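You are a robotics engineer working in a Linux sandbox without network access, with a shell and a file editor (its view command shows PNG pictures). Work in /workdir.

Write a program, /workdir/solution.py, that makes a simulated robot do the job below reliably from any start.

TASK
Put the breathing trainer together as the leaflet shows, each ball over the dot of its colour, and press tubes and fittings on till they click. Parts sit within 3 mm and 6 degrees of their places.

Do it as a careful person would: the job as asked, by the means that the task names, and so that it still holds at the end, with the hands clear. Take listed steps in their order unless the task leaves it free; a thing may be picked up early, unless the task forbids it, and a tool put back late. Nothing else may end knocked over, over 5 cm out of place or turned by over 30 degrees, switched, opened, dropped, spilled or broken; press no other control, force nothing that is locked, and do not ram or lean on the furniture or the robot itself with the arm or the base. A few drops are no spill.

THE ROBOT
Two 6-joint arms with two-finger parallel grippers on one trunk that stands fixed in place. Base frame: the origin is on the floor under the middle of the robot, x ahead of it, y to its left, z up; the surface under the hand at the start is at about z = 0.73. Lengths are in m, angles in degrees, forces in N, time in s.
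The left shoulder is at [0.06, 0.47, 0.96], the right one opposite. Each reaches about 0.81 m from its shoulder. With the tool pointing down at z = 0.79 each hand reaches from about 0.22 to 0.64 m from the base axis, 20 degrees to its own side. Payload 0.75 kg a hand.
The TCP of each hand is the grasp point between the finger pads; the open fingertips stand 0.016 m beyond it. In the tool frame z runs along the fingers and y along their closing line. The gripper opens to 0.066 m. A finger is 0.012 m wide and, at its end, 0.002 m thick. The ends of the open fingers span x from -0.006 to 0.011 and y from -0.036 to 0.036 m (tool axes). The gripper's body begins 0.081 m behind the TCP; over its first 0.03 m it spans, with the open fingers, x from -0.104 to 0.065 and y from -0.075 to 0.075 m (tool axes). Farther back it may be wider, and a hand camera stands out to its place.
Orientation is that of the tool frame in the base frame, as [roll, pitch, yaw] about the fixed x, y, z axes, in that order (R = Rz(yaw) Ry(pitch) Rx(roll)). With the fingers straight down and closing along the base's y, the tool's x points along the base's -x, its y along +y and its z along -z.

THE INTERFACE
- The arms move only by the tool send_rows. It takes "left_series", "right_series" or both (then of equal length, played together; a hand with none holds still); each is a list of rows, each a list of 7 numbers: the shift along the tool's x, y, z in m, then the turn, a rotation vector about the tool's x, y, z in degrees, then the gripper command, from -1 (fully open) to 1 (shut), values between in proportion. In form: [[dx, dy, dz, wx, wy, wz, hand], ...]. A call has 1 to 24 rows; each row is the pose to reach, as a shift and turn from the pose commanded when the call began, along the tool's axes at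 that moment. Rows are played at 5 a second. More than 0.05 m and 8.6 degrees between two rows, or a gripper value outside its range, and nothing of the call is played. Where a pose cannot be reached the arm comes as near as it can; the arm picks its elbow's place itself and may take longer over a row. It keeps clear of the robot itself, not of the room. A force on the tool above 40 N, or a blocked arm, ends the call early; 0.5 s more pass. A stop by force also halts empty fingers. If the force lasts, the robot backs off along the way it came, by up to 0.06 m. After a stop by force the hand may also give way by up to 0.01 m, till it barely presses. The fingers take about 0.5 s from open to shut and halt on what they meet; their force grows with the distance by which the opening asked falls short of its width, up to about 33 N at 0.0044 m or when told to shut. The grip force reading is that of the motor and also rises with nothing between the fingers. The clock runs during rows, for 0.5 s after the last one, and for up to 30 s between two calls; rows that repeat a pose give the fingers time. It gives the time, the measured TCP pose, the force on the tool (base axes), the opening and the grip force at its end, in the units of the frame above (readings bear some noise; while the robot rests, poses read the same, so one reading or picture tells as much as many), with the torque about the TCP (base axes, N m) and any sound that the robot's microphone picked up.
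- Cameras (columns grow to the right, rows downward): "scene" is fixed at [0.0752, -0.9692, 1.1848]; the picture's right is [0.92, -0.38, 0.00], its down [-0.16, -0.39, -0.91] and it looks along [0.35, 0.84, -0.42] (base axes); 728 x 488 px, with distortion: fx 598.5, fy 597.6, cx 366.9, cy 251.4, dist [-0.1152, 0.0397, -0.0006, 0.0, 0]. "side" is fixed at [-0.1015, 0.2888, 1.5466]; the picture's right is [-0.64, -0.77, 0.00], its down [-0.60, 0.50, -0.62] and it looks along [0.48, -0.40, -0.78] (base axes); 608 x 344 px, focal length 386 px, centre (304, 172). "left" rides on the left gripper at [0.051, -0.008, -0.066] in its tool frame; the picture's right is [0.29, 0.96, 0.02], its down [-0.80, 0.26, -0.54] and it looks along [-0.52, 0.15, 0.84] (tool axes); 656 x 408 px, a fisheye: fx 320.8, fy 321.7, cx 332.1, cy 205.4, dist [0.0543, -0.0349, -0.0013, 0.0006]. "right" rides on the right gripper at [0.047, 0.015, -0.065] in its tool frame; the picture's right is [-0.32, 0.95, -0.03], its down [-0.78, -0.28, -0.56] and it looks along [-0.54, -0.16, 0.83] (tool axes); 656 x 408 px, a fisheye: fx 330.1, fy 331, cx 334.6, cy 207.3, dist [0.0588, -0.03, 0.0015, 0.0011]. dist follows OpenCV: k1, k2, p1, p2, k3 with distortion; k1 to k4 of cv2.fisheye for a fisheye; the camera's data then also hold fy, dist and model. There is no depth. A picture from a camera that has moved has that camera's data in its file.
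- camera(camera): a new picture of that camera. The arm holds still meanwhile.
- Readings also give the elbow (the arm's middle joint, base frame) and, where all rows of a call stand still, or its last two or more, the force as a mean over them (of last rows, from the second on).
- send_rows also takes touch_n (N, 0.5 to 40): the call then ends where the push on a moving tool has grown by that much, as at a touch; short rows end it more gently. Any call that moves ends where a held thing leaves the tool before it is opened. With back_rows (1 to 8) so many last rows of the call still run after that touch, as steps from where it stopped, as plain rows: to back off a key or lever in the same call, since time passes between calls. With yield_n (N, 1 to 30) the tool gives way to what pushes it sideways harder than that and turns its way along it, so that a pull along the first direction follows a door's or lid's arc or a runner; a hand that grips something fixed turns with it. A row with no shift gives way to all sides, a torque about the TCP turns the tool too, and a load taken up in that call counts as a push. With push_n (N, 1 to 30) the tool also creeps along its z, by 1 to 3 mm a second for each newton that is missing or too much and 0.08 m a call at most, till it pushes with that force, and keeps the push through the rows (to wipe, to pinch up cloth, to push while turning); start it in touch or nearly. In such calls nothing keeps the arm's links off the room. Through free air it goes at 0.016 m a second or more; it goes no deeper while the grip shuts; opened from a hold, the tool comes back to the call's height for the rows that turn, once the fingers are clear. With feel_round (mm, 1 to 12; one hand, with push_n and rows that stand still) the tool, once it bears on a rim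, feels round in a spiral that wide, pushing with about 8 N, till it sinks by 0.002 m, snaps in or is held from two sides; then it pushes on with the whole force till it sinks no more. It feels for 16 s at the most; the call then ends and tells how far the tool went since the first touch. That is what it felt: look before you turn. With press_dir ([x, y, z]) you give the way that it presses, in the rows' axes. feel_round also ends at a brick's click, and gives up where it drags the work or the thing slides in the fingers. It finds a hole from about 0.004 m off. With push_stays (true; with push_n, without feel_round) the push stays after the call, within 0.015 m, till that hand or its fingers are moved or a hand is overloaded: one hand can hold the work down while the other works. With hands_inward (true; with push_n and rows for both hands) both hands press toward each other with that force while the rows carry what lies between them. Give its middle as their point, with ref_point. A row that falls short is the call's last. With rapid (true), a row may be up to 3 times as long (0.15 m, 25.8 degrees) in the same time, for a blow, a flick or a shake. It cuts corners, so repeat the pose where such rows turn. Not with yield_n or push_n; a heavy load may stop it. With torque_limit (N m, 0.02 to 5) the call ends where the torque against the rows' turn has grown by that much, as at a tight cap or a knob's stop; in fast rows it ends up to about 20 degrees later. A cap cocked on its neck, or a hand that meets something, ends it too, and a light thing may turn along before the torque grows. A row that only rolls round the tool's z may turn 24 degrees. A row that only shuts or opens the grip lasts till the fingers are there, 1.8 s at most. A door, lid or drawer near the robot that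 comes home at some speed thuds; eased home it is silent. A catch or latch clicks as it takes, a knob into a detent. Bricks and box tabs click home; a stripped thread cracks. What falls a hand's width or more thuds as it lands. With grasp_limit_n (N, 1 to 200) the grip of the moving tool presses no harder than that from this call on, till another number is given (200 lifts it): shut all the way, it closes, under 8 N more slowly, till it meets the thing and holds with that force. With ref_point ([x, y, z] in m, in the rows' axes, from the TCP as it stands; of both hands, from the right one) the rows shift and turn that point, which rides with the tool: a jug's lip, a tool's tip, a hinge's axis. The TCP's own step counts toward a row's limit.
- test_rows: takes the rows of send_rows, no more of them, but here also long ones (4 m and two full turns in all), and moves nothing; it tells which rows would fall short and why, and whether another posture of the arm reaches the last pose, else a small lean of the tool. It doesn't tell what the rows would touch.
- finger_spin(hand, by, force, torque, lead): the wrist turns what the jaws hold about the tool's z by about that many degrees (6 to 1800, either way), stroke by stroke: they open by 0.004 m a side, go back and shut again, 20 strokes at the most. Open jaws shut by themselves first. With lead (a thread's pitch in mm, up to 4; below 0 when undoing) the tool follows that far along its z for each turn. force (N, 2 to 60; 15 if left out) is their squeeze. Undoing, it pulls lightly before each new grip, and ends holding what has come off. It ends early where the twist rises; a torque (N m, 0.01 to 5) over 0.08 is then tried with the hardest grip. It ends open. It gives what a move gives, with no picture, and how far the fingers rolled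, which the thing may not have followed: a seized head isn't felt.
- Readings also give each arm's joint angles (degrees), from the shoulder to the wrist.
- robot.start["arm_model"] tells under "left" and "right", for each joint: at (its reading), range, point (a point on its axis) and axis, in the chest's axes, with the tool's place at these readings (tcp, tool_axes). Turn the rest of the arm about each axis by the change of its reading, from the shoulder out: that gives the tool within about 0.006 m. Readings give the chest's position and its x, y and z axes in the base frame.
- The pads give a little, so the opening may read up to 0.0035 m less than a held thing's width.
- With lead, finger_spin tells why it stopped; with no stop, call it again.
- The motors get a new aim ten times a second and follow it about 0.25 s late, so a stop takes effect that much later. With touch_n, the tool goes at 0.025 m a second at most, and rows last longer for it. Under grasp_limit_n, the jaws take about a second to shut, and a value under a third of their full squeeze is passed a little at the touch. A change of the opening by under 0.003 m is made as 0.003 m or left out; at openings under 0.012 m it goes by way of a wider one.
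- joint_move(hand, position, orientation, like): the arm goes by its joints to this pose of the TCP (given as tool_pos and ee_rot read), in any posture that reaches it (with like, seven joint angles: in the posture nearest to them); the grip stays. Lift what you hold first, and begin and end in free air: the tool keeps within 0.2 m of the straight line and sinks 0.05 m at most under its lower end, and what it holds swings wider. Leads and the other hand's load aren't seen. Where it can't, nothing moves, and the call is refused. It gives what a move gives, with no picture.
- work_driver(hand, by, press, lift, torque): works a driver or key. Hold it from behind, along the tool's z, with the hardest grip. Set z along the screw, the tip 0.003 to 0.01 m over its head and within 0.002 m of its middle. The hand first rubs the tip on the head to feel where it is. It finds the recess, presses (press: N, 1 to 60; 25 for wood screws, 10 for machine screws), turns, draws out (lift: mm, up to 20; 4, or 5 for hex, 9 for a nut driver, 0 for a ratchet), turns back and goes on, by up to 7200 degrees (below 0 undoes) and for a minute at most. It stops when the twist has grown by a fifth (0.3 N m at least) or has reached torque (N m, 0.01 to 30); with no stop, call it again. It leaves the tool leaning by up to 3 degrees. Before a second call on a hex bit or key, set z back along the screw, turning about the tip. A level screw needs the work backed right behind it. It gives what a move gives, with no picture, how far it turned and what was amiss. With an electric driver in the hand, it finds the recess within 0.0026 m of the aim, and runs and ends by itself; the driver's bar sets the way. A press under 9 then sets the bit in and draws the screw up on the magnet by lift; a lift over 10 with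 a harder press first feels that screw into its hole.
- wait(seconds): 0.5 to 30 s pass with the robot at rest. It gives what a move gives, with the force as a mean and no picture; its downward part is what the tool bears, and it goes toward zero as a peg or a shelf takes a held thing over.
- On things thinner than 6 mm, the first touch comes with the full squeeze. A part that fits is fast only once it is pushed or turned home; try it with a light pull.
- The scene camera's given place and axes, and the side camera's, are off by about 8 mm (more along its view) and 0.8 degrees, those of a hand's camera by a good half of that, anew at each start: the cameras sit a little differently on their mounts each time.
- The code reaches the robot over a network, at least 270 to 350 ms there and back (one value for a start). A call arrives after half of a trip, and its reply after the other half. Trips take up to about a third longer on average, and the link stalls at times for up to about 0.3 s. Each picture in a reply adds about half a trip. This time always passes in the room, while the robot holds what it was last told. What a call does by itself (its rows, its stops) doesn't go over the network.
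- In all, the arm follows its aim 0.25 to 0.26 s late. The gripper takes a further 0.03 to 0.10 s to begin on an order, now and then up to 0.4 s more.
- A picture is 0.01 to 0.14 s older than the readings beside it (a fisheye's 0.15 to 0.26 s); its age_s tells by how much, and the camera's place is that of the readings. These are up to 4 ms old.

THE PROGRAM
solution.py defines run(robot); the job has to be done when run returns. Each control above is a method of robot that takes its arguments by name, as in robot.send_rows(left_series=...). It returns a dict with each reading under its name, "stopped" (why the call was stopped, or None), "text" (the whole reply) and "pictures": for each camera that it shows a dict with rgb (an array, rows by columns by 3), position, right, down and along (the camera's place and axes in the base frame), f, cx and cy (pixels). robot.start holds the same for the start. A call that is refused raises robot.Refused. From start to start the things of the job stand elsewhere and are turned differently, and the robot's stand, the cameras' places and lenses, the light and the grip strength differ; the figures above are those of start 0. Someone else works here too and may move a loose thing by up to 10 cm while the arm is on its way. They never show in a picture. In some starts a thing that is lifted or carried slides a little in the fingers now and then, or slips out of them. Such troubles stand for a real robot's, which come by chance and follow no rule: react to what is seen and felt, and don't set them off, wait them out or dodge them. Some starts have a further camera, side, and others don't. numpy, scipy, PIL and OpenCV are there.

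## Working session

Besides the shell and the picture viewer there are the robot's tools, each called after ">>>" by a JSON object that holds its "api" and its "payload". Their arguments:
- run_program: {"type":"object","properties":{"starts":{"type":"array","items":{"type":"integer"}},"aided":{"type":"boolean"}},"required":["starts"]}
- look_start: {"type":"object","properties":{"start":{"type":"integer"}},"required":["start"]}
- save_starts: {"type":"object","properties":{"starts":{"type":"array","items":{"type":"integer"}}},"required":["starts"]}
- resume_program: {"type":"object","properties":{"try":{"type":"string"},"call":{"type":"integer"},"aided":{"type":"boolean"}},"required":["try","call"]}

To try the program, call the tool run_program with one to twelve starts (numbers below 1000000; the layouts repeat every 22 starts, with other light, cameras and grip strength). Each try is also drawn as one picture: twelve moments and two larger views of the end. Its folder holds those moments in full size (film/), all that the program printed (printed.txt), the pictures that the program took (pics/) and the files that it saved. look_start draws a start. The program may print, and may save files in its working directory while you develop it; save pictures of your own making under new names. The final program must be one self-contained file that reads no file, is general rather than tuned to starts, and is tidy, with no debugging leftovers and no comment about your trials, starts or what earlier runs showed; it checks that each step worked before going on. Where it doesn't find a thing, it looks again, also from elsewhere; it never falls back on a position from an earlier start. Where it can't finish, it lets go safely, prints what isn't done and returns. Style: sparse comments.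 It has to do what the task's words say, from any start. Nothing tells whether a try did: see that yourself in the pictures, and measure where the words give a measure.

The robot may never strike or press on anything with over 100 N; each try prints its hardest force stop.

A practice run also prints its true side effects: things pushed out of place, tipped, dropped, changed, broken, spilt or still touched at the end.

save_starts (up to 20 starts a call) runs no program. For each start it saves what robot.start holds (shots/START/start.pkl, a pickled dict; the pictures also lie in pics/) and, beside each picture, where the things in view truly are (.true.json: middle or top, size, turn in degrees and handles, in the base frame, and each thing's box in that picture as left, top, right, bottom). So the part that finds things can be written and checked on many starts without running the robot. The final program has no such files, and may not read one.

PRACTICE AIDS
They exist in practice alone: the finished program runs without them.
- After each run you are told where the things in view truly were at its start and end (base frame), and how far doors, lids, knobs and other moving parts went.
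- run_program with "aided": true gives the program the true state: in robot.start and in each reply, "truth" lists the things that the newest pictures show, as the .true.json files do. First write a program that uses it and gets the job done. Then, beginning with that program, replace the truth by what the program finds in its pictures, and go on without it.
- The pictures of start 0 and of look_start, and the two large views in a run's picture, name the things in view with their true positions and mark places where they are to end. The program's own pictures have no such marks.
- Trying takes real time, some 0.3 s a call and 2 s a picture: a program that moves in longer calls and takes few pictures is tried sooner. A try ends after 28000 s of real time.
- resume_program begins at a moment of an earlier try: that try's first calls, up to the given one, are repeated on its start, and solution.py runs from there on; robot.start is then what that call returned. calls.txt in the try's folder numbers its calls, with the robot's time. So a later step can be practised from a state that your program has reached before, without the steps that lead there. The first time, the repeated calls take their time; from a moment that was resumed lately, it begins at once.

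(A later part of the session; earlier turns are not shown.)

```bash
cd /workdir; cat src/h_plan.py src/c_parts.py; cat dev/t12.py; cat mk.sh
```

```text
# ---------------------------------------------------------------- planning

STAND = Shape([Piece(740, 835, 400, 900, corner=0, at=(-214, 0)),
               *[Piece(835, 912, 104, 95, corner=55, at=(60, y)) for y in (-470, 470)],
               *[Piece(912, 1000, 56, at=(60, y)) for y in (-470, 470)]], ANY, scale=1.0), np.eye(4)
UNSEEN = [(Shape([Piece(0, 855, 900, corner=0)], ANY, scale=1.0), np.eye(4)),
          (Shape([Piece(-50, 0, 170, 900, corner=0)], ANY, scale=1.0), shift(0.58, 0, 0.87) @ turn(1, -60 * DEG))]
OTHER_HAND = Shape([Piece(-85, 0, 34, 68, corner=0, top=(8, 38)), Piece(-155, -70, 95, 80, corner=30, at=(-24, 0)),
                    Piece(-260, -150, 42)], ANY, scale=1.0)
FOREARM = Shape([Piece(0, 300, 45)], ANY, scale=1.0)
PALM = np.array([*[(x, y, -101, 22) for x in (-17, 9) for y in (-60, -30, 0, 30, 60)],
                 *[(x, y, z, r) for x, z, r in ((51, -85, 18), (-90, -122, 23), (-98, -138, 23)) for y in (-10, 10)],
                 (35, 0, -105, 20), (-58, 0, -128, 26), *[(-4, 0, -z, 35) for z in (135, 175, 215, 245)]]) * MM
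SIGHT = np.array([0, -0.27, 1])
LIFTS = np.array([0, 12, 35, 70]) * MM


def soft(x, hard, easy):
    """A cost that is zero from `easy` up, one at `hard`, and endless below."""
    return np.where(x >= hard, np.clip((easy - x) / (easy - hard), 0, 1) ** 2, np.inf)


def strain(q):
    """Cost of a posture near a joint limit, a stretched elbow or a straight wrist."""
    limits = soft(np.minimum(q - JOINT_LOW, JOINT_HIGH - q), 4 * DEG, 16 * DEG).sum(-1)
    wrist = np.abs(q[..., 4])
    return (limits + soft(q[..., 2], 36 * DEG, 62 * DEG) + soft(wrist, 10 * DEG, 30 * DEG)
            + soft(-wrist, -102 * DEG, -92 * DEG) + soft(-np.abs(q[..., 3]), -np.pi, -0.5))


def hand_spheres(gap):
    fingers = []
    for depth in (0, 6, 13, 21, 30, 40, 52, 62, 72, 85):
        x0, x1, *ys = (np.interp(depth, list(FINGER), column) for column in np.transpose(list(FINGER.values())))
        fingers += [(x * MM, side * (gap / 2 + y * MM), -depth * MM, 0)
                    for x in np.linspace(x0, x1, 2 + int((x1 - x0) / 14)) for y in ys for side in (1, -1)]
    return np.r_[fingers, PALM]


def part_spheres(shape, T):
    P = [(p.low + (p.high - p.low) * u)[::2] for p in shape.pieces for u in np.linspace(0, 1, 2 + int(np.ptp(p.z) / 20))]
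    sole = shape.pieces[0]
    P = np.concatenate(P + [sole.low[::2] * [1, u, 1] for u in np.arange(0, 0.9, 14 / sole.half[0, 1])])
    return np.c_[apply(T, shape.size(P)), np.zeros(len(P))]


class Space:
    """The table and the things that a hand has to keep off."""

    def __init__(self, table, things):
        self.table, self.things = table, [STAND, *things]

    def clearance(self, T, spheres, far=40 * MM):
        P = apply(T.reshape(-1, 4, 4), spheres[:, :3])
        r = np.broadcast_to(spheres[:, 3], P.shape[:2])
        d = np.minimum(P[..., 2] - r - self.table, far)
        for shape, pose in self.things:
            box = apply(pose, shape.size(shape.corners))
            low, high = box.min(0) - far, box.max(0) + far
            near = P[..., 2] - r < high[2]
            for k in (0, 1):
                near &= (P[..., k] + r > low[k]) & (P[..., k] - r < high[k])
            d[near] = np.minimum(d[near], shape.distance(apply(inv(pose), P[near])) - r[near])
        return d.min(1).reshape(T.shape[:-2])

    def descent(self, arm, T, spheres, lifts=LIFTS):
        """Cost of coming straight down to each pose, and the posture at the bottom."""
        path = shift(np.outer(lifts, EZ))[:, None] @ T.reshape(-1, 4, 4)
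        Q = arm.postures(path)
        cost = strain(Q).max(0) + soft(-np.abs(np.diff(Q, axis=0)).max((0, -1)), -40 * DEG, -20 * DEG)
        q, cost = Q[0, np.arange(len(cost)), cost.argmin(1)], cost.min(1)
        for lifted in path:
            ok = np.isfinite(cost)
            cost[ok] += soft(self.clearance(lifted[ok], spheres, 10 * MM), 0, 7 * MM) * 1.5
        return cost.reshape(T.shape[:-2]), q.reshape(*T.shape[:-2], 6)

    def hidden(self, eyes, point):
        """From 0 to 1, how nearly something stands between each eye and the point."""
        rays = point + unit(eyes - point)[:, None] * np.arange(0.03, 0.2, 0.012)[:, None]
        return np.clip(1 - self.clearance(shift(rays), np.zeros((1, 4))).min(1) / (10 * MM), 0, 1)

    def viewpoint(self, arm, point, distances, dislike):
        """A posture that has the point in the clear part of the hand's picture, or None; `dislike` rates camera places."""
        round_, lean, far = (a.ravel() for a in np.meshgrid(np.arange(0, 360, 20) * DEG, np.arange(3, 65, 10) * DEG, distances))
        eyes = shift(point) @ turn(2, round_) @ turn(1, np.pi + lean) @ shift(np.outer(far, -EZ))
        sight = along(arm.eye[:3, 3], arm.eye[:3, :3] @ SIGHT, EX)
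        T = eyes[:, None] @ turn(2, np.arange(0, 360, 20) * DEG) @ inv(sight)
        Q = arm.postures(T)
        cost = strain(Q) + np.nan_to_num(0.1 * np.abs(Q - arm.q).sum(-1) + 0.3 * np.abs(Q[..., 5]))
        cost += dislike(eyes[:, :3, 3])[:, None, None]
        ok = np.isfinite(cost).any(-1)
        cost[ok] += soft(self.clearance(T[ok], hand_spheres(WIDEST)), 20 * MM, 35 * MM)[:, None]
        for _ in range(4):
            best = np.unravel_index(cost.argmin(), cost.shape)
            if np.isfinite(cost[best]) and self.route(arm, Q[best]):
                return Q[best]
            cost[np.abs(Q - Q[best])[..., :3].max(-1) < 20 * DEG] = np.inf
        return None

    def passable(self, arm, route, spheres):
        path = np.concatenate([np.linspace(a, b, int(np.abs(b - a).max() / (2 * DEG)) + 2) for a, b in zip(route, route[1:])])
        T = arm.pose(path)
        room = self.clearance(T, spheres)
        gone = np.r_[0, np.cumsum(norm(np.diff(T[:, :3, 3], axis=0), axis=1))]
        wanted = np.minimum(room[0] + 0.15 * gone, room[-1] + 0.15 * (gone[-1] - gone))
        return (room > np.minimum(wanted - 4 * MM, 22 * MM)).all()

    def route(self, arm, goal):
        """Postures to pass through on the way to the goal, or None."""
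        spheres = np.r_[hand_spheres(arm.gap), part_spheres(*arm.held)] if arm.held else hand_spheres(arm.gap)
        start, up = arm.q, -np.eye(6)[1] * DEG
        options = [[]]
        for a in (6, 12, 20, 30):
            options += [[(start + goal) / 2 + 1.5 * a * up], [goal + a * up], [start + a * up]]
            options += [[start + a * up, goal + b * up] for b in (6, 12, 20, 30)]
        options += [[q + u * (arm.rest - q) for q in (start, goal)] for u in (0.25, 0.5, 0.9)]
        dice = np.random.default_rng(0)
        for _ in range(150):
            options.append([q + dice.normal(size=6) * [5, 8, 10, 15, 15, 15] * DEG + 15 * up for q in (start, goal)])
        for vias in options:
            if all(np.isfinite(strain(q)) for q in vias) and self.passable(arm, [start, *vias, goal], spheres):
                return [*vias, goal]
        return None


def grips(shape, upright, makeshift):
    """Hand poses on a part, by height and tilt along the first axis and by turn along the second, and a cost for each row.

    Makeshift grips are shallow, from any side, and may be askew.
    """
    hold = HOLDS[shape]
    tilts = np.arange(-50, 51, 10) if upright else np.r_[np.arange(-110, -29, 10), np.arange(30, 111, 10)]
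    spins, skews, depth = {HEAD: [0, 180], MOUTHPIECE: [0, 90, 180, 270]}.get(shape, range(0, 360, 15)), [0], hold.depth
    if makeshift and shape is not HEAD:
        tilts, spins, skews, depth = range(-150, 151, 15), range(0, 360, 6), [-36, -18, 0, 18, 36], min(depth, 4)
    rank, tilt, skew = (a.ravel() for a in np.meshgrid(range(len(hold.heights)), np.radians(tilts), np.radians(skews)))
    G = shift(shape.size(np.outer(np.take(hold.heights, rank), EZ))) @ turn(0, skew) @ turn(1, np.pi + tilt)
    G = shift(shape.size([*hold.at, 0])) @ turn(2, np.radians(spins)) @ G[:, None] @ shift(0, 0, depth * MM)
    return G, 0.37 * tilt ** 2 + 0.2 * rank ** 2 + 10 * skew ** 2


def likenesses(shape):
    """The turns of a part that leave it looking the same."""
    if shape in (HEAD, BASE):
        return np.eye(4)[None]
    spins = turn(2, np.arange(0, 360, 180 if shape is MOUTHPIECE else 15) * DEG)
    if isinstance(shape, Ball):
        middle = shift(shape.middle(np.eye(4)))
        return (middle @ spins[:, None] @ turn(1, np.arange(-60, 61, 15) * DEG) @ inv(middle)).reshape(-1, 4, 4)
    return spins


PLATE, POST_AT, SPIGOT_AT = 16, (-68.6, 20), (-60.5, -28.4)
COLLARS = [(20.1 + 46.4 * k, 20) for k in (-1, 0, 1)]
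DOTS = [(x, -17.3) for x, _ in COLLARS]
LOW, HIGH, NEITHER = (True, False), (False, True), (False, False)


def mark(z, hx, contrast, facing=1, **shape):
    return Piece(z, z + facing * 0.1, hx, **shape), contrast * facing


BASE = Shape([Piece(0, PLATE, 90, 48.8, corner=14), Piece(PLATE, 116.7, 11, at=POST_AT, rims=HIGH),
              Piece(PLATE, 21.5, 11.5, at=SPIGOT_AT, rims=HIGH), Piece(21.5, 34.8, 7.8, at=SPIGOT_AT, rims=HIGH),
              *[Piece(PLATE, 27.8, 21.1, at=at, rims=HIGH) for at in COLLARS]], BLUE,
             [*[mark(PLATE, 7.85, DOT, at=at) for at in DOTS],
              *[mark(PLATE, 20.35, LABEL, hy=18.35, corner=0, at=(x, -25.4)) for x, _ in DOTS],
              *[mark(27.8, 18.1, -BRIGHT, at=at) for at in COLLARS], mark(116.7, 7, -BRIGHT, at=POST_AT)], inner=None)
SEAT = Shape([Piece(0, 22, 13.5)], ANY, [mark(22, 6.5, ANY), mark(20, 4.5, -BRIGHT)])
TUBE = Tube([Piece(0, 100, 17)], FLANK, bands=[(Piece(z, z + 3.7, 17), ANY) for z in (0, 96.3)])
TUBE_CORE = Shape([Piece(1, 99, 14.5)], TINT, inner=None)
BALLS = {name: Ball([Piece(0, 24, 12)], contrast) for name, contrast in COLOURS.items()}
HEAD = Shape([Piece(9.8, 24, 87, 20.8, corner=14)], BLUE)
LETTERING = [("BREATHE", -65, -6), ("IN", -2, 10), ("SLOWLY", 14, 65)]
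FILTER = Shape([Piece(0, 11.5, 11.5, rims=LOW), Piece(11.5, 14.2, 19, top=(22, 22), rims=LOW), Piece(14.2, 23.4, 22, rims=LOW),
                Piece(23.4, 26.2, 22, top=(19, 19)), Piece(26.2, 36.2, 7.3, rims=NEITHER),
                Piece(36.2, 38, 7.3, top=(6, 6), rims=HIGH)], ANY, [mark(38, 6, -2 * BRIGHT)],
               [(Piece(16.3, 21.4, 22), TEAL), (Piece(26.2, 36.2, 7.3), -2 * BRIGHT)], inner=None)
NECK = Shape([Piece(0, 13, 11.4, rims=LOW), Piece(13, 59, 11, rims=HIGH), Piece(59, 67, 6, rims=NEITHER),
              Piece(67, 69, 6, top=(4.7, 4.7), rims=HIGH)], TEAL, inner=None)
MOUTHPIECE = Shape([Piece(0, 13.5, 10.6, rims=LOW), Piece(13.5, 31.5, 10.6, top=(14.3, 6.3), rims=NEITHER),
                    Piece(31.5, 46, 14.3, 6.3, top=(14.5, 6.3), rims=HIGH)], ANY, [mark(46, 12.4, -BRIGHT, hy=4.2)])

SHEET = Piece(0, 6, 135, 100, corner=11, rims=HIGH)
BOARDS = [Shape([SHEET, *[Piece(6, z, r, at=(x, y)) for x, r, z in ((91, 14, 14), (-91, 9, 10)) for y in (-67, 0, 67)]],
                np.array([0.6, 0, 0.4]) / 0.3),
          Shape([SHEET, *[Piece(6, 13, 8, at=(-60, y)) for y in (-67, 0, 67)]], np.array([-1, 0, 0.3]) / 0.3)]
LEAFLET = Shape([Piece(-3, 0, 210, 148.5, corner=0, rims=HIGH)], BLUE * 2,
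                [mark(0, 62, BLUE, hy=33, corner=10, at=(98, -103))], scale=1.0)

# Where a part is gripped: its axis, the heights along it, how far the fingertips pass it, and its width there.
Hold = namedtuple("Hold", "at heights depth width")
HOLDS = {BASE: Hold(POST_AT, [100], 7, 22), SEAT: Hold((0, 0), [18.5], 3.5, 27), TUBE: Hold((0, 0), [76, 88, 62], 8, 34),
         HEAD: Hold((0, 0), [17], 5, 42), FILTER: Hold((0, 0), [20], 4.5, 44), NECK: Hold((0, 0), [37, 48, 26], 5, 22),
         MOUTHPIECE: Hold((0, 0), [35, 9], 3.5, 28), **{ball: Hold((0, 0), [12], 4.5, 24) for ball in BALLS.values()}}
from core import *
from multiprocessing import Pool
cv2.setNumThreads(1)
def one(run):
    s=survey_of(run)
    if not s: return run
    views,table,B,X,L=s; t0=time.time()
    vs=[v.without([t for t in X if t[0] is LEAFLET]+[STAND,(BASE,B)]) for v in views]; F=[]
    for side in ('right','left'): F=find_parts([v for v in vs if v.arm.side==side],STOCK[side],table,AREAS[side],[(BASE,B)],F)
    out=run[-3:]+' n%d'%len(F)
    for nm,sh in KINDS.items():
        tr=truths(L,nm); out+=' |'
        for T in [T for s,T in F if s is sh]:
            near=best_views([v for v in vs if (v.arm.side=='right')==(sh in STOCK['right'])],sh,T); f=refine(near,sh,T)
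            out+=' %d'%(100*(tube_score(near,T) if sh is TUBE else f.score))
            if not tr: continue
            t=min(tr,key=lambda t:norm(sh.middle(T)-t['centre'])); e=norm(sh.middle(T)-t['centre'])*1e3
            tilt=angle_between(T[:3,2],EZ)/DEG; dt=abs(tilt-t['tilt']) if sh is not TUBE else abs(abs(tilt-90)-abs(t['tilt']-90))
            out+=('E%d'%e if e>11 else '')+('T%d/%d'%(tilt,t['tilt']) if (dt>5 or 10<t['tilt']<40) and not isinstance(sh,Ball) else '')
            if sh is HEAD: out+=' %s %.1f/%.1f'%(np.cos(t['yaw']*DEG-np.arctan2(T[1,0],T[0,0]))>0,legibility(near,T),legibility(near,T@turn(2,np.pi)))
    return out+' t%.0f'%(time.time()-t0)
for r in Pool(2).map(one,[r for r in surveys() if len(sys.argv)<2 or any(a in r for a in sys.argv[1:])]): print(r)
#!/bin/bash
cd /workdir; (cd src; cat $(cat order.txt)) > solution.py; for f in "$@"; do cat dev/$f.py >> solution.py; done; python -c "import ast;ast.parse(open('/workdir/solution.py').read())"
```

```bash
cd /workdir; cat src/c_arm.py src/e_fit.py
```

```text
# ---------------------------------------------------------------- one arm

# For each joint, in degrees: sag per N m, play, play per N m, bias, and the error of the reckoned command.
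FRICTION = np.array([[0, 0.14, 0.11, 0.8, 0.8, 0], [0.12, 0.3, 0.1, 0.15, 0.2, 0.15], [0, 0.06, 0.06, 0.3, 0.4, 0],
                     [0] * 6, [0] * 6]).T * DEG
FRICTION_SPREAD = np.array([[0, 0.015, 0.03, 0.3, 0.3, 0], [0.05, 0.1, 0.08, 0.08, 0.08, 0.08], [0, 0.015, 0.02, 0.2, 0.2, 0],
                            [0.08] * 6, [0] * 6]).T * DEG
JITTER = np.array([0.55 * MM] * 3 + [0.15 * DEG] * 3)
FINGERTIP = np.array([3.7, 0, 17.3]) * MM
WIDEST = 0.066


class Arm:
    """Poses are those of the point between the fingertips, corrected by the calibration."""

    def __init__(self, robot, side):
        self.robot, self.side = robot, side
        start, model = robot.start, robot.start["arm_model"][side]
        up = np.sign(model["axis"][0][2])
        self.mirror = np.array([up, 1, 1, up, 1, up])
        self.shoulder = shift(np.add(model["point"][1], start["chest position"]))
        self.rest = np.array([0.2 * np.sign(self.shoulder[1, 3]), -0.2, 1.7, 0, 1.5, 0])
        self.calibrate(np.zeros(24))
        self.heading, self.friction, self.doubt = np.ones(6), FRICTION.copy(), np.eye(5) * FRICTION_SPREAD[:, None] ** 2
        self.jaw, self.held, self.looks, self.clicks = -1.0, None, [], 0
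        self.note(start)
        self.command = self.q.copy()
        self.eye = inv(self.shoulder @ chain(self.q)[2] @ shift(FINGERTIP)) @ camera_frame(start["pictures"][side])

    def calibrate(self, x):
        self.offset, self.flex = x[:6], x[6:12]
        self.root, self.tip = self.shoulder @ from_twist(x[12:18]), shift(FINGERTIP) @ from_twist(x[18:24])

    def pose(self, q=None):
        q = self.q if q is None else q
        return self.root @ chain(q + self.offset + self.flex * gravity_load(q))[2] @ self.tip

    def postures(self, T):
        q = postures(inv(self.root) @ T @ inv(self.tip)) - self.offset
        return q - self.flex * gravity_load(q)

    def solve(self, T, like=None):
        like = self.q if like is None else like
        Q = like + wrap(self.postures(T) - like)
        return Q[np.argmin(np.abs(Q - like).sum(-1))]

    def outward(self, point, ahead, across):
        """A level vector given along and across the reach to a point."""
        out = unit((point - self.shoulder[:3, 3]) * [1, 1, 0])
        return ahead * out + across * np.cross(EZ, out)

    def note(self, reply):
        get = lambda key: np.array(reply[self.side + "_" + key], float)
        read = frame(Rotation.from_euler("xyz", get("ee_rot"), degrees=True).as_matrix(), get("tool_pos"))
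        joints = np.delete(get("joint angles"), 2) * DEG * self.mirror
        q = nearest_posture(inv(self.shoulder) @ read, joints)
        self.q = q if np.abs(q - joints).max() < 2 * DEG else joints
        self.gap, self.force = float(get("finger_gap")), get("ft_force")
        self.stopped = reply["stopped"] or "out of reach" in reply["text"]
        self.clicks += any(word in str(reply.get("heard")) for word in ("snap", "click"))

    def check_grip(self):
        if self.held and self.gap < 7 * MM:
            self.held = None
            raise Trouble("the part slipped out of the fingers")

    @staticmethod
    def terms(q, heading):
        load = gravity_load(q)
        return np.c_[load, -heading, -heading * np.abs(load), np.ones((6, 2))]

    def lag(self, q, heading):
        """How far the joints come to rest from their command."""
        return (self.terms(q, heading) * self.friction).sum(1)

    def learn(self, moved):
        """Kalman update of the friction of the joints that moved."""
        terms = self.terms(self.q, self.heading)
        gain = np.einsum("jab,jb->ja", self.doubt, terms) * moved[:, None]
        variance = (gain * terms).sum(1) + np.square(inv(jacobian(self.q)) * JITTER).sum(1) + (0.08 * DEG) ** 2
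        limit = 3 * np.sqrt(variance)
        miss = np.clip(self.q - self.command - self.lag(self.q, self.heading), -limit, limit)
        self.friction += gain * (miss / variance)[:, None]
        self.doubt -= gain[:, None] * gain[:, :, None] / variance[:, None, None]

    def reckon(self, command, doubt):
        self.friction[:, 4] = self.doubt[:, 4] = self.doubt[:, :, 4] = 0
        self.doubt[:, 4, 4] = doubt ** 2
        self.command = self.q - self.lag(self.q, self.heading) if command is None else command

    def sweep(self, q):
        """Turns all joints evenly to a posture, by rows; true unless it was stopped."""
        self.heading = np.where(np.abs(q - self.q) > 0.5 * DEG, np.sign(q - self.q), self.heading)
        path = np.linspace(self.command, q - self.lag(q, self.heading), 400)
        steps = to_twist(inv(chain(path[:-1])[2]) @ chain(path[1:])[2])
        gone = np.cumsum(np.max([norm(steps[:, :3], axis=1) / (38 * MM), norm(steps[:, 3:], axis=1) / (7 * DEG),
                                 np.abs(np.diff(path, axis=0)).max(1) / (10 * DEG)], 0))
        n = int(gone[-1]) + 4
        pace = np.minimum(np.minimum(np.arange(1, n + 1), np.arange(n, 0, -1)), 3).cumsum()
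        return self.play(path[1:][np.searchsorted(gone, gone[-1] * (pace / pace[-1]))])

    def swing(self, q):
        moved = np.abs(q - self.q) > 0.5 * DEG
        heading = np.where(moved, np.sign(q - self.q), self.heading)
        command = q - self.lag(q, heading) + self.friction[:, 4]
        T = self.shoulder @ chain(command)[2]
        self.note(self.robot.joint_move(
            hand=self.side, position=T[:3, 3].tolist(), like=np.insert(command * self.mirror / DEG, 2, 0).tolist(),
            orientation=Rotation.from_matrix(T[:3, :3]).as_euler("xyz", degrees=True).tolist()))
        self.heading = heading
        self.reckon(command, 0.08 * DEG)
        if not self.stopped:
            self.learn(moved)
        self.check_grip()

    def play(self, commands, **options):
        """Sends joint commands as rows; true if they all ran."""
        for first in range(0, len(commands), 24):
            part = np.array(commands[first:first + 24])
            rows = to_twist(inv(chain(self.command)[2]) @ chain(part)[2])
            rows = np.column_stack([rows[:, :3], rows[:, 3:] / DEG, np.full(len(rows), self.jaw)])
            self.note(self.robot.send_rows(**{self.side + "_series": rows.tolist()}, **options))
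            self.command = part[-1]
            if self.stopped:
                self.reckon(None, 0.4 * DEG)
                break
        self.check_grip()
        return not self.stopped

    def glide(self, T, speed=0.08, free=True, **options):
        """Straight move with the joints' play taken up beforehand; true unless it was stopped."""
        A = self.pose()
        d = to_twist(inv(A) @ T)
        n = int(np.ceil(max(norm(d[:3]) / (0.2 * speed), norm(d[3:]) / (5 * DEG), 1)))
        u = np.arange(1, n + 1) / n
        path = [self.q]
        for k in u + 0.7 * u * (1 - u):
            path.append(self.solve(A @ from_twist(d * k), path[-1]))
        path = np.array(path)
        if not np.isfinite(path).all():
            raise Trouble("out of reach")
        moved = np.abs(path - self.q).max(0) > 0.03 * DEG
        commands = []
        for a, b in zip(path, path[1:]):
            heading = np.where(moved & (np.abs(b - a) > 0.02 * DEG / n), np.sign(b - a), self.heading)
            if not commands and (heading != self.heading).any():
                commands.append(np.where(heading != self.heading, a - self.lag(a, 0.7 * heading), self.command))
            commands.append(np.where(moved, b - self.lag(b, heading), self.command))
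            self.heading = heading
        done = self.play(commands + commands[-1:], **options)
        if done and free:
            self.learn(np.abs(self.q - path[0]) > 0.15 * DEG)
        return done

    def lower(self, T, tolerance):
        """Comes down to a pose, never back up, until it is near enough sideways."""
        for spare in (1.5, 0.5, -0.5):
            if not self.glide(shift(0, 0, spare * MM) @ T):
                raise Trouble("a move was stopped")
            if norm((self.pose() - T)[:2, 3]) < tolerance:
                break

    def rise(self, height):
        """Straight up, as far as the arm can."""
        for h in np.linspace(height, 0, 4, endpoint=False):
            if np.isfinite(self.solve(raised(self.pose(), h + 5 * MM))).all():
                return self.glide(raised(self.pose(), h), speed=0.05)

    def open(self, gap):
        jaw = float(np.clip(1 - 2 * gap / WIDEST, -1, 1))
        if jaw != self.jaw:
            self.jaw = jaw
            self.play([self.command] * 3)

    def bearing(self, q, point, force):
        """The command that keeps a posture while the hand bears down on a point, given in its frame."""
        lever = jacobian(q, apply(self.tip, point))[2]
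        self.heading = np.eye(6)[1]
        return q - self.lag(q, self.heading) - self.friction[:, 0] * force * lever

    def sway(self, T, point, radius, force):
        """Moves a point round in small circles, mostly from the wrist, while it bears down lightly."""
        q = self.solve(T)
        play = self.lag(q, np.zeros(6)) - self.lag(q, np.ones(6))
        ease = np.array([1, 0.02, 0.3, 2, 2, 2])
        J = jacobian(q, apply(self.tip, point)) * np.outer([1, 1, 0.5, 0.04, 0.04, 0.04], ease)
        turns = ease[:, None] * np.linalg.solve(J.T @ J + 0.003 * np.eye(6), J.T)[:, :2]
        turns *= (radius + np.clip(play / (norm(turns, axis=1) + 1e-9), 0, radius))[:, None]
        t = np.arange(1, 24) * np.pi / 4
        circles = np.interp(t, [0, 2 * np.pi, 4 * np.pi, t[-2]], [0.3, 1, 1, 0]) * [np.cos(t), np.sin(t)]
        self.play(self.bearing(q, point, force) + (turns @ circles).T)

    def sink(self, T, point, radii=(2 * MM, 3.5 * MM)):
        """Lets a held part down to a pose in small steps, swaying it where it catches; gives how far above it ends."""
        radii = list(radii)
        for _ in range(12):
            aim = max((self.pose() - T)[2, 3] - 6.5 * MM, -1.5 * MM)
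            self.glide(raised(T, aim), speed=0.015, free=False)
            height = (self.pose() - T)[2, 3]
            if height < 3.5 * MM and aim < 0:
                break
            if height > aim + 3.5 * MM:
                if not radii:
                    break
                self.sway(raised(T, height), point, radii.pop(0), 1.2)
        return height

    def press(self, point):
        """Bears down harder and harder until it clicks, then eases off; true if it clicked."""
        def ramp(command):
            return self.play([self.command + (command - self.command) * u for u in (0.33, 0.66, 1, 1, 1)])

        start, clicks, gone = self.pose(), self.clicks, np.zeros(3)
        for force in (9, 16, 22, 26, 30, 33, 36):
            ran = ramp(self.bearing(self.solve(raised(start, min(gone[2] + MM, 0))), point, force))
            gone = (self.pose() - start)[:3, 3]
            mark_('force', F=force, force=self.force, off=gone, clicks=self.clicks - clicks)
            if not ran or self.clicks > clicks or norm(self.force) > 32 or norm(gone) > 8 * MM:
                break
        ramp(self.bearing(self.q, point, 0))
        return self.clicks > clicks

# ---------------------------------------------------------------- fitting shapes to edges

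OPPONENTS = np.array([[1.7, 1.7, 1.7], [4.7, -4.7, 0], [2.7, 2.7, -5.4]], np.float32).T


def response(d, contrast):
    """How well a step in log colour suits an edge's contrast, from -1 to 1."""
    if contrast.ndim == 1 and contrast.any():
        return np.tanh(d @ contrast.astype(d.dtype))
    plain = np.sqrt(np.square(d @ OPPONENTS) @ np.ones(3, d.dtype)) - 0.15
    return np.tanh(plain if contrast.ndim == 1 else np.where(contrast.any(-1), (d * contrast).sum(-1), plain))


def outline(view, shape, T):
    """The shape's edges in the camera's frame, with the step that moves each by one pixel."""
    A = inv(view.T) @ T
    P, m, contrast = shape.edges(inv(A)[:3, 3])
    X = apply(A, P)
    return P, X, m @ A[:3, :3].T * norm(X, axis=1, keepdims=True) / view.f[0], contrast


def measure(view, X, step, contrast, reach):
    """Offset in pixels and strength of the best edge near each point, and which points are in sight."""
    s = np.arange(-reach - 2, reach + 2.01, 0.5)
    uv = view.project(X[:, None] + s[:, None] * step[:, None])
    colour, clear = sample(view.blurred(0.8), uv), sample(view.clear, uv, cv2.INTER_NEAREST)
    slope = norm(colour[:, 2:] - colour[:, :-2], axis=2)[:, 2:-2]
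    a, b, c = slope[:, :-2], slope[:, 1:-1], slope[:, 2:]
    s, clear = s[4:-4], clear[:, 4:-4]
    strength = response(np.log((colour[:, :-8] + 8) / (colour[:, 8:] + 8)), contrast[:, None]) * (b >= c) * (b > a) * clear
    i = np.arange(len(X)), (strength * np.exp(-0.5 * (s / reach) ** 2)).argmax(1)
    offset = s[i[1]] + 0.25 * (a - c)[i] / np.minimum((a - 2 * b + c)[i], -1e-6)
    return offset, np.where(strength[i] > 0.2, strength[i], 0), clear[:, len(s) // 2] > 0


def doubt(T, spread):
    """Covariance of a small move about the origin that is made of shifts and turns along the axes of T."""
    R = T[:3, :3]
    modes = np.block([[R, np.cross(T[:3, 3], R.T).T], [0 * R, R]]) * spread
    return modes @ modes.T


class Bundle:
    """Small moves about a pivot that lay shapes on their edges.

    Each term is (view, shape, pose, signs); the signs say how each move shifts that shape against that view.
    """

    def __init__(self, terms, pivot, doubts, reaches, start=0.0):
        stiffness = inv(block_diag(*doubts))
        self.pivot, self.x = pivot, np.zeros(len(stiffness)) + start
        for reach in reaches:
            rows = [self.rows(*term, reach) for term in terms]
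            J, r, w, _ = map(np.concatenate, zip(*rows))
            step = 0 * self.x
            for width in (reach / 2, reach / 3, reach / 4):
                weight = 0.5 * w / (1 + ((r - J @ step) / width) ** 2)
                self.information = J.T @ (weight[:, None] * J)
                step = np.linalg.solve(self.information + stiffness, J.T @ (weight * r) - stiffness @ self.x)
            self.x = self.x + step
        self.tally = np.array([(w @ np.exp(-0.5 * ((r - J @ step) / 0.8) ** 2), seen.sum()) for J, r, w, seen in rows])
        self.support, self.seen = self.tally.sum(0)
        self.score = self.support / (self.seen + 10)

    def move(self, signs):
        return shift(self.pivot) @ from_twist(np.dot(signs, self.x.reshape(-1, 6))) @ shift(-self.pivot)

    def rows(self, view, shape, T, signs, reach):
        T = self.move(signs) @ T
        P, X, step, contrast = outline(view, shape, T)
        offset, strength, seen = measure(view, X, step, contrast, reach)
        n = step @ view.T[:3, :3].T / ((step ** 2).sum(1, keepdims=True) + 1e-18)
        return np.kron(signs, np.c_[n, np.cross(apply(T, P) - self.pivot, n)]), offset, strength * seen, seen


class Fit(Bundle):
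    """One pose refined against edges; `spread` is the prior on shifts and turns along the working frame's axes."""

    def __init__(self, views, shape, T, spread, reaches=(6, 4, 3, 2, 2), prior=None):
        prior = T if prior is None else prior
        pivot = shape.middle(prior)
        start = to_twist(shift(-pivot) @ T @ inv(prior) @ shift(pivot))
        super().__init__([(v, shape, prior, [1]) for v in views], pivot, [doubt(np.eye(4), spread)], reaches, start)
        self.T = self.move([1]) @ prior


def rate(views, shape, T, moves, blur=2.0):
    """Edge response of the shape at each of the poses moves @ T."""
    total, count = 0, 10
    for view in views:
        _, X, step, contrast = outline(view, shape, T)
        keep = slice(None, None, len(X) // 150 + 1)
        A = inv(view.T) @ moves @ view.T
        inside, outside = (view.project(apply(A, X[keep] + k * blur * step[keep])) for k in (-1, 1))
        clear = sample(view.clear, inside, cv2.INTER_NEAREST) * sample(view.clear, outside, cv2.INTER_NEAREST)
        image = np.log(view.blurred(0.6 * blur) + 8)
        total = total + (response(sample(image, inside) - sample(image, outside), contrast[keep]) * clear).sum(1)
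        count = count + clear.sum(1)
    return total / (0.5 * count + 0.5 * np.max(count))


def nudges(pivot, *ranges):
    """All combinations of shifts and turns about a pivot; each range is (limit, step), or None."""
    grids = [np.arange(-r[0], r[0] * 1.001, r[1]) if r else [0.0] for r in ranges]
    x = np.stack(np.meshgrid(*grids), -1).reshape(-1, 6)
    return shift(pivot) @ frame(Rotation.from_rotvec(x[:, 3:]).as_matrix(), x[:, :3]) @ shift(-pivot)


def scan(views, shape, rest, area, yaws, count, level=None, cell=2 * MM):
    """Best places for a shape that lies as `rest` does, from the views laid flat at the height of its edges."""
    P, m, contrast = shape.edges(apply(inv(rest), shape.middle(rest) + [1e-3, 2e-3, 0.4]))
    P, m = apply(rest, P), m @ rest[:3, :3].T
    level = np.median(P[:, 2]) if level is None else level
    keep = np.nonzero(np.abs(P[:, 2] - level) < 14 * MM)[0]
    keep = keep[::len(keep) // 120 + 1]
    P, angle, (kinds, kind) = P[keep], np.arctan2(m[keep, 1], m[keep, 0]), np.unique(contrast[keep], axis=0, return_inverse=True)
    pad = int(norm(P[:, :2], axis=1).max() / cell) + 2
    xs, ys = (np.arange(low - pad * cell, high + pad * cell, cell) for low, high in area)
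    grid = np.stack(np.broadcast_arrays(xs[:, None], ys, level), -1)
    total, weight = np.zeros((len(kinds), 16, len(xs), len(ys)), np.float32), 0
    for view in views:
        uv = view.pixels(grid)
        down = unit(view.T[:3, 3] - grid)[..., 2]
        clear = cv2.erode(sample(view.clear, uv, cv2.INTER_NEAREST), np.ones((3, 3))) * np.clip(3 * down - 1.6, 0, 1)
        if not clear.any():
            continue
        flat = cv2.GaussianBlur(np.log(sample(view.blurred(0.8), uv) + 8), (0, 0), 0.6)
        dx, dy = np.gradient(-2.4 * flat, axis=(0, 1))
        for k in range(8):
            d = dx * float(np.cos(k * np.pi / 8)) + dy * float(np.sin(k * np.pi / 8))
            for i, contrast in enumerate(kinds):
                r = response(d, contrast) * clear.astype(np.float32)
                total[i, k] += r
                total[i, k + 8] += -r if contrast.any() else r
        weight = weight + clear
    total /= weight + 0.3
    nx, ny = len(xs) - 2 * pad, len(ys) - 2 * pad
    score = np.zeros((len(yaws), nx, ny), np.float32)
    for layer, yaw in zip(score, yaws):
        at = np.round(apply(turn(2, yaw), P)[:, :2] / cell).astype(int) + pad
        for i, k, (x, y) in zip(kind, np.round((angle + yaw) / (np.pi / 8)).astype(int) % 16, at):
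            layer += total[i, k, x:x + nx, y:y + ny]
    peak = (score == maximum_filter(score, (5, 9, 9), mode="wrap")) & (score > 0.05 * len(P))
    return [shift(xs[i + pad], ys[j + pad], 0) @ turn(2, yaws[k]) @ rest
            for k, i, j in np.argwhere(peak)[np.argsort(-score[peak])[:count]]]
```

```bash
cd /workdir; cat dev/core.py dev/rep.py; ls runs | awk -F_ '{print $1}' | sort | uniq -c | tail -12; du -sh runs; df -h . | tail -1
```

```text
import pickle,glob,sys,time,os
SRC='/workdir/src/'
for _f in open(SRC+'order.txt').read().split(): exec(compile(open(SRC+_f).read(),SRC+_f,'exec'))
np.set_printoptions(precision=2,suppress=True,linewidth=200)
class Stub:
    def __init__(s,start): s.start=start
def readlog(run):
    run=os.path.basename(sorted(glob.glob('/workdir/runs/*'+str(run)))[-1]); L=pickle.load(open('/workdir/runs/%s/log.pkl'%run,'rb')); L[0]['run']=run
    for e in L:
        if run<'018' and 'scale' in e: e['scale']*=168/180
    return L
def pic(L,i):
    s=L[i]['kw']['camera']; p=L[i]['r']['pictures'][s]
    return dict(p,rgb=cv2.imread('/workdir/runs/%s/%s'%(L[0]['run'],p['rgb']))[...,::-1].copy()) if isinstance(p['rgb'],str) else p
def shape_of(n): return BALLS.get(n) or globals()[n]
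def view_at(L,i):
    """the last picture before mark i, with that mark's calibration"""
    m=L[i]; a=Arm(Stub(L[0]['r']),m['side']); a.__dict__.update(m['cal']); Shape.scale=m['scale']
    while L[i]['n']!='camera' or L[i]['kw']['camera']!=a.side: i-=1
    j=i
    while 't' not in L[j].get('r',{}) or L[j]['n']=='camera': j-=1
    a.note(L[j]['r']); v=View(pic(L,i),a); v.i=i; v.truth=L[i]['r'].get('truth'); return v
def load(run):
    L=readlog(run); rb=Stub(L[0]['r']); arms={s:Arm(rb,s) for s in('left','right')}; views=[]; tag=None
    for s,a in arms.items(): v=View(rb.start['pictures'][s],a); v.tag='start'; v.truth=rb.start.get('truth'); v.i=0; views.append(v)
    for i,e in enumerate(L[1:]):
        if e['n']=='mark': tag=e['what']
        elif 't' in e.get('r',{}):
            for a in arms.values(): a.note(e['r'])
        elif e['n']=='camera' and e['kw']['camera'] in arms:
            s=e['kw']['camera']; v=View(pic(L,i+1),arms[s]); v.tag=tag; v.truth=e['r'].get('truth'); v.i=i+1; views.append(v)
    return arms,views,L
def draw(v,things,k=1,crop=None,gain=True,mask=False):
    im=v.rgb[...,::-1].astype('f'); im=np.clip(im*(230/np.percentile(im,98) if gain else 1),0,255).astype('u1')
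    if mask: im[v.clear==0]=im[v.clear==0]//2+np.array([60,0,0],'u1')
    im=cv2.resize(im,None,fx=k,fy=k,interpolation=cv2.INTER_CUBIC); c=None
    for shape,T in things:
        P,X,step,con=outline(v,shape,T); o,w,seen=measure(v,X,step,con,2); uv=(v.project(X)+.5)*k-.5; c=uv.mean(0) if c is None else c
        for u,o,w,s in zip(uv,o,w,seen):
            if s: cv2.circle(im,tuple(int(round(a)) for a in u),0 if k<2 else 1,(0,255,255) if w>0 and abs(o)<1 else (0,0,255),-1)
    if crop: im=cv2.getRectSubPix(im,(crop,crop) if np.isscalar(crop) else crop,tuple(float(round(a)) for a in c))
    return im
def sheet(ims,cols,out='/workdir/tmp/a.png'):
    ims=list(ims); ims+=[ims[0]*0]*(-len(ims)%cols); cv2.imwrite(out,np.vstack([np.hstack(ims[i:i+cols]) for i in range(0,len(ims),cols)]))
def prepared(run,n=99):
    arms,views,L=load(run); A=list(arms.values()); f='/workdir/runs/%s/cal.pkl'%run
    if os.path.exists(f):
        st,table,B,Shape.scale=pickle.load(open(f,'rb'))
        for a,d in zip(A,st): a.__dict__.update(d)
    else:
        Shape.scale=0.965
        for a in A: find_eye(a,[v for v in views if v.arm is a and v.gap>.064][:6])
        for v in views: v.place()
        S=[]
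        for v in views[:n]:
            q=sight_base(v,.73)
            if q: S.append(Sighting(v,q))
        table,B=calibrate(A,S); print(run,[int(s.epoch) for s in S],B[:3,3],Shape.scale)
        pickle.dump(([{k:a.__dict__[k] for k in('eye','offset','flex','root','tip')} for a in A],table,B,Shape.scale),open(f,'wb'))
    for v in views: v.place()
    return arms,views,L,table,B
KINDS={'ball seat':SEAT,'clear tube':TUBE,'red ball':BALLS['red'],'yellow ball':BALLS['yellow'],'green ball':BALLS['green'],'trainer head':HEAD,'round filter':FILTER,'ribbed neck':NECK,'flat mouthpiece':MOUTHPIECE}
def truths(L,name):
    out=[]
    for e in L:
        for t in e.get('r',{}).get('truth') or []:
            if t['name']==name and not any(norm(np.subtract(t['centre'],o['centre']))<.004 for o in out): out.append(t)
    return out
def mark_(*a,**k): pass
_SH={'B0':BOARDS[0],'B1':BOARDS[1],'U0':UNSEEN[0][0],'U1':UNSEEN[1][0]}
def shape_of(n): return BALLS.get(n) or _SH.get(n) or globals()[n]
def name_of(shape): return next((k for k,v in [*_SH.items(),*BALLS.items(),*globals().items()] if v is shape and k not in('shape','sh','s')),None)
def job_at(L,i):
    """a Job in the state of mark i (survey or attempt)"""
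    m=L[i]; j=Job(Stub(L[0]['r'])); Shape.scale,j.table,j.base=m['scale'],m['table'],m['base']
    for k in m['things']: j.__dict__[k]=[(shape_of(s),T) for s,T in m['things'][k]]
    k=i
    while 't' not in L[k].get('r',{}) or L[k]['n']=='camera': k-=1
    for a,d in zip(j.arms,m['arms']): a.note(L[k]['r']); a.__dict__.update(d); a.held=a.held and (shape_of(a.held[0]),a.held[1])
    return j
def views_in(L,j,lo,hi):
    out=[]
    for i in range(lo,hi):
        e=L[i]
        if e['n']=='camera' and e['kw']['camera'] in('left','right'):
            a=j.arms[e['kw']['camera']=='right']; v=View(pic(L,i),a); v.i=v.index=i; v.truth=e['r'].get('truth'); out.append(v)
        elif 't' in e.get('r',{}):
            for a in j.arms: a.note(e['r'])
    return out
def marks(L,*what): return [i for i,e in enumerate(L) if e['n']=='mark' and e['what'] in what]
def mm(p): return '(%s)'%','.join('%.0f'%(1000*a) for a in p)
def told(sh,T): return '%s%s t%d y%d'%(name_of(sh),mm(sh.middle(T)),angle_between(T[:3,2],EZ)/DEG,(yaw_of(T) if T[2,2]>.7 else np.arctan2(T[1,2],T[0,2]))/DEG)
def surveys(): return sorted(os.path.basename(os.path.dirname(f)) for f in glob.glob('/workdir/runs/*/log.pkl') if '/009_' in f or os.path.basename(os.path.dirname(f))>'018')
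def survey_of(run):
    """views, table, base, fixtures, log up to the survey's end"""
    if run<'018':
        arms,views,L,table,B=prepared(run); return views,table,B,find_fixtures([v.without([(BASE,B)]) for v in views],table),L
    L=readlog(run); k=marks(L,'survey')
    if not k or k[0]<20: return None
    j=job_at(L,k[0]); return views_in(L,j,1,k[0]),j.table,j.base,j.fixtures,L[:k[0]]
NM={v:k for k,v in KINDS.items()}; NM[BASE]='breathing trainer base'
def true_at(L,i,shape,p):
    while 'r' not in L[i]: i-=1
    c=[t for t in L[i]['r'].get('truth') or [] if t['name']==NM[shape]]
    return min(c,key=lambda t:norm(p-t['centre'])) if c else None
def gauge(L):
    """rigid move from the calibrated frame to the true one"""
    A,B=[],[]
    for i in marks(L,'sight','base'):
        m=L[i]; sh=shape_of(m['shape']); Shape.scale=m['scale']; p=sh.middle(m['T'])+(HEAD.size(4.9)*EZ if sh is HEAD else 0)*0; t=true_at(L,i,sh,p)
        if t and m['score']>.4 and norm(p-t['centre'])<.012: A.append(p); B.append(t['centre'])
    if not A: return np.eye(4)
    A,B=np.array(A),np.array(B); c=shift(A.mean(0))
    x=least_squares(lambda x:np.r_[(apply(c@from_twist(x)@inv(c),A)-B).ravel()*1000,x[3:]/.01],np.zeros(6),loss='soft_l1').x
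    return c@from_twist(x)@inv(c)
def runs(*pats): return sorted(os.path.basename(os.path.dirname(f)) for p in pats for f in glob.glob('/workdir/runs/%s*/log.pkl'%p))
# python rep.py RUN [kinds|all|brief] [lo hi]
from core import *
np.set_printoptions(precision=1)
def tw(A,B,sh): return '%s %s'%((sh.middle(A)-sh.middle(B))*1000,to_twist(A@inv(B))[3:]/DEG)
def mm(p): return '(%s)'%','.join('%.0f'%(1000*a) for a in p)
def pose(n,T): return '%s%s t%d y%d'%(n,mm(shape_of(n).middle(T)),angle_between(T[:3,2],EZ)/DEG,(yaw_of(T) if T[2,2]>.7 else np.arctan2(T[1,2],T[0,2]))/DEG)
L=readlog(sys.argv[1]); want=sys.argv[2].split(',') if len(sys.argv)>2 and sys.argv[2]!='all' else None; lo,hi=map(int,sys.argv[3:5]) if len(sys.argv)>4 else (0,1e9)
known=[]
for i,e in enumerate(L):
    tr=e.get('r',{}).get('truth'); out=[]
    for t in [t for t in tr or [] if 'tilt' in t]:
        if not any(o['name']==t['name'] and norm(np.subtract(o['centre'],t['centre']))<.003 and abs(o['tilt']-t['tilt'])<4 for o in known):
            out.append('%s%s t%d y%d'%(t['name'].split()[-1] if 'ball' not in t['name'][1:] else t['name'].split()[0],mm(t['centre']),t['tilt'],t['yaw'])); known.append(t)
    if not lo<=i<=hi: continue
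    if out and want and 'truth' in want: print(i,'  TRUTH',e['n'],' '.join(out))
    if want and 'calls' in want and e['n']!='mark' and 'r' in e and 't' in e['r']:
        s=e['kw'].get('hand') or ('left' if 'left_series' in e['kw'] else 'right' if 'right_series' in e['kw'] else None)
        if s: print(i,'  ',e['n'],s[0],mm(e['r'][s+'_tool_pos']),'gap %.1f'%(e['r'][s+'_finger_gap']*1000),np.array(e['r'][s+'_ft_force']),e['r'].get('heard') or '')
    if 'refused' in e: print(i,'REFUSED',e['refused'][:150])
    if e.get('r',{}).get('stopped'): print(i,'STOPPED',e['r']['stopped'][:90])
    if e.get('r',{}).get('heard') and 'snap' not in str(e['r']['heard']): print(i,'HEARD',e['r']['heard'])
    if e['n']!='mark': continue
    w=e['what']; Shape.scale=e.get('scale',1)
    if want and w not in want and 'marks' not in want and not (w=='attempt' and e['attempt']) and w!='note': continue
    if w in('sight','base','held','home'): print(i,w,e['side'][0],e['shape'],'%.2f'%e['score'],e.get('seen',''),tw(e['T'],e['T0'],shape_of(e['shape'])),pose(e['shape'],e['T']) if w=='sight' else '')
    elif w=='joint': print(i,w,e['side'][0],e['shape'],tw(e['T'],e['T0'],shape_of(e['shape'])),' '.join('%d/%d'%tuple(t) for t in e['tally']))
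    elif w=='down': print(i,w,(e['pose']-e['T'])[:3,3]*1000,'lean %d'%(angle_between(e['pose'][:3,2],-EZ)/DEG))
    elif w=='shut': print(i,w,'%.1f'%(e['gap']*1000))
    elif w in('peck','stuck','sunk','let'): print(i,w,e['k'],e['shape'],(e['pose']-e['T'])[:3,3]*1000,'lean %d'%(angle_between(e['pose'][:3,2],-EZ)/DEG))
    elif w=='force': print(i,w,e['F'],e['force'],e['off']*1000,e['clicks'])
    elif w=='attempt': print(i,w,e['name'],e['attempt'],e['problem'],e.get('where',''))
    elif w=='stock': print(i,w,'; '.join(pose(*t) for t in e['loose']))
    elif w=='survey': print(i,w,pose('BASE',e['base']),'table %.4f scale %.3f'%(e['table'],e['scale']))
    elif w=='shift': print(i,w,'%.1f %.1f'%(e['now'],e['then']),e['T'] is not None and pose('BASE',e['T']))
    elif w=='note': print(i,w,e['text'])
    elif w in('choose','aside'): print(i,w,'%.1f'%e['cost'])
      1 013
      1 014
      1 015
      1 016
      1 017
      6 018
     12 019
     12 020
      1 021
     10 022
      1 023
      4 024
5.0G	runs
/dev/vda        252G  6.6G   75G   9% /
```

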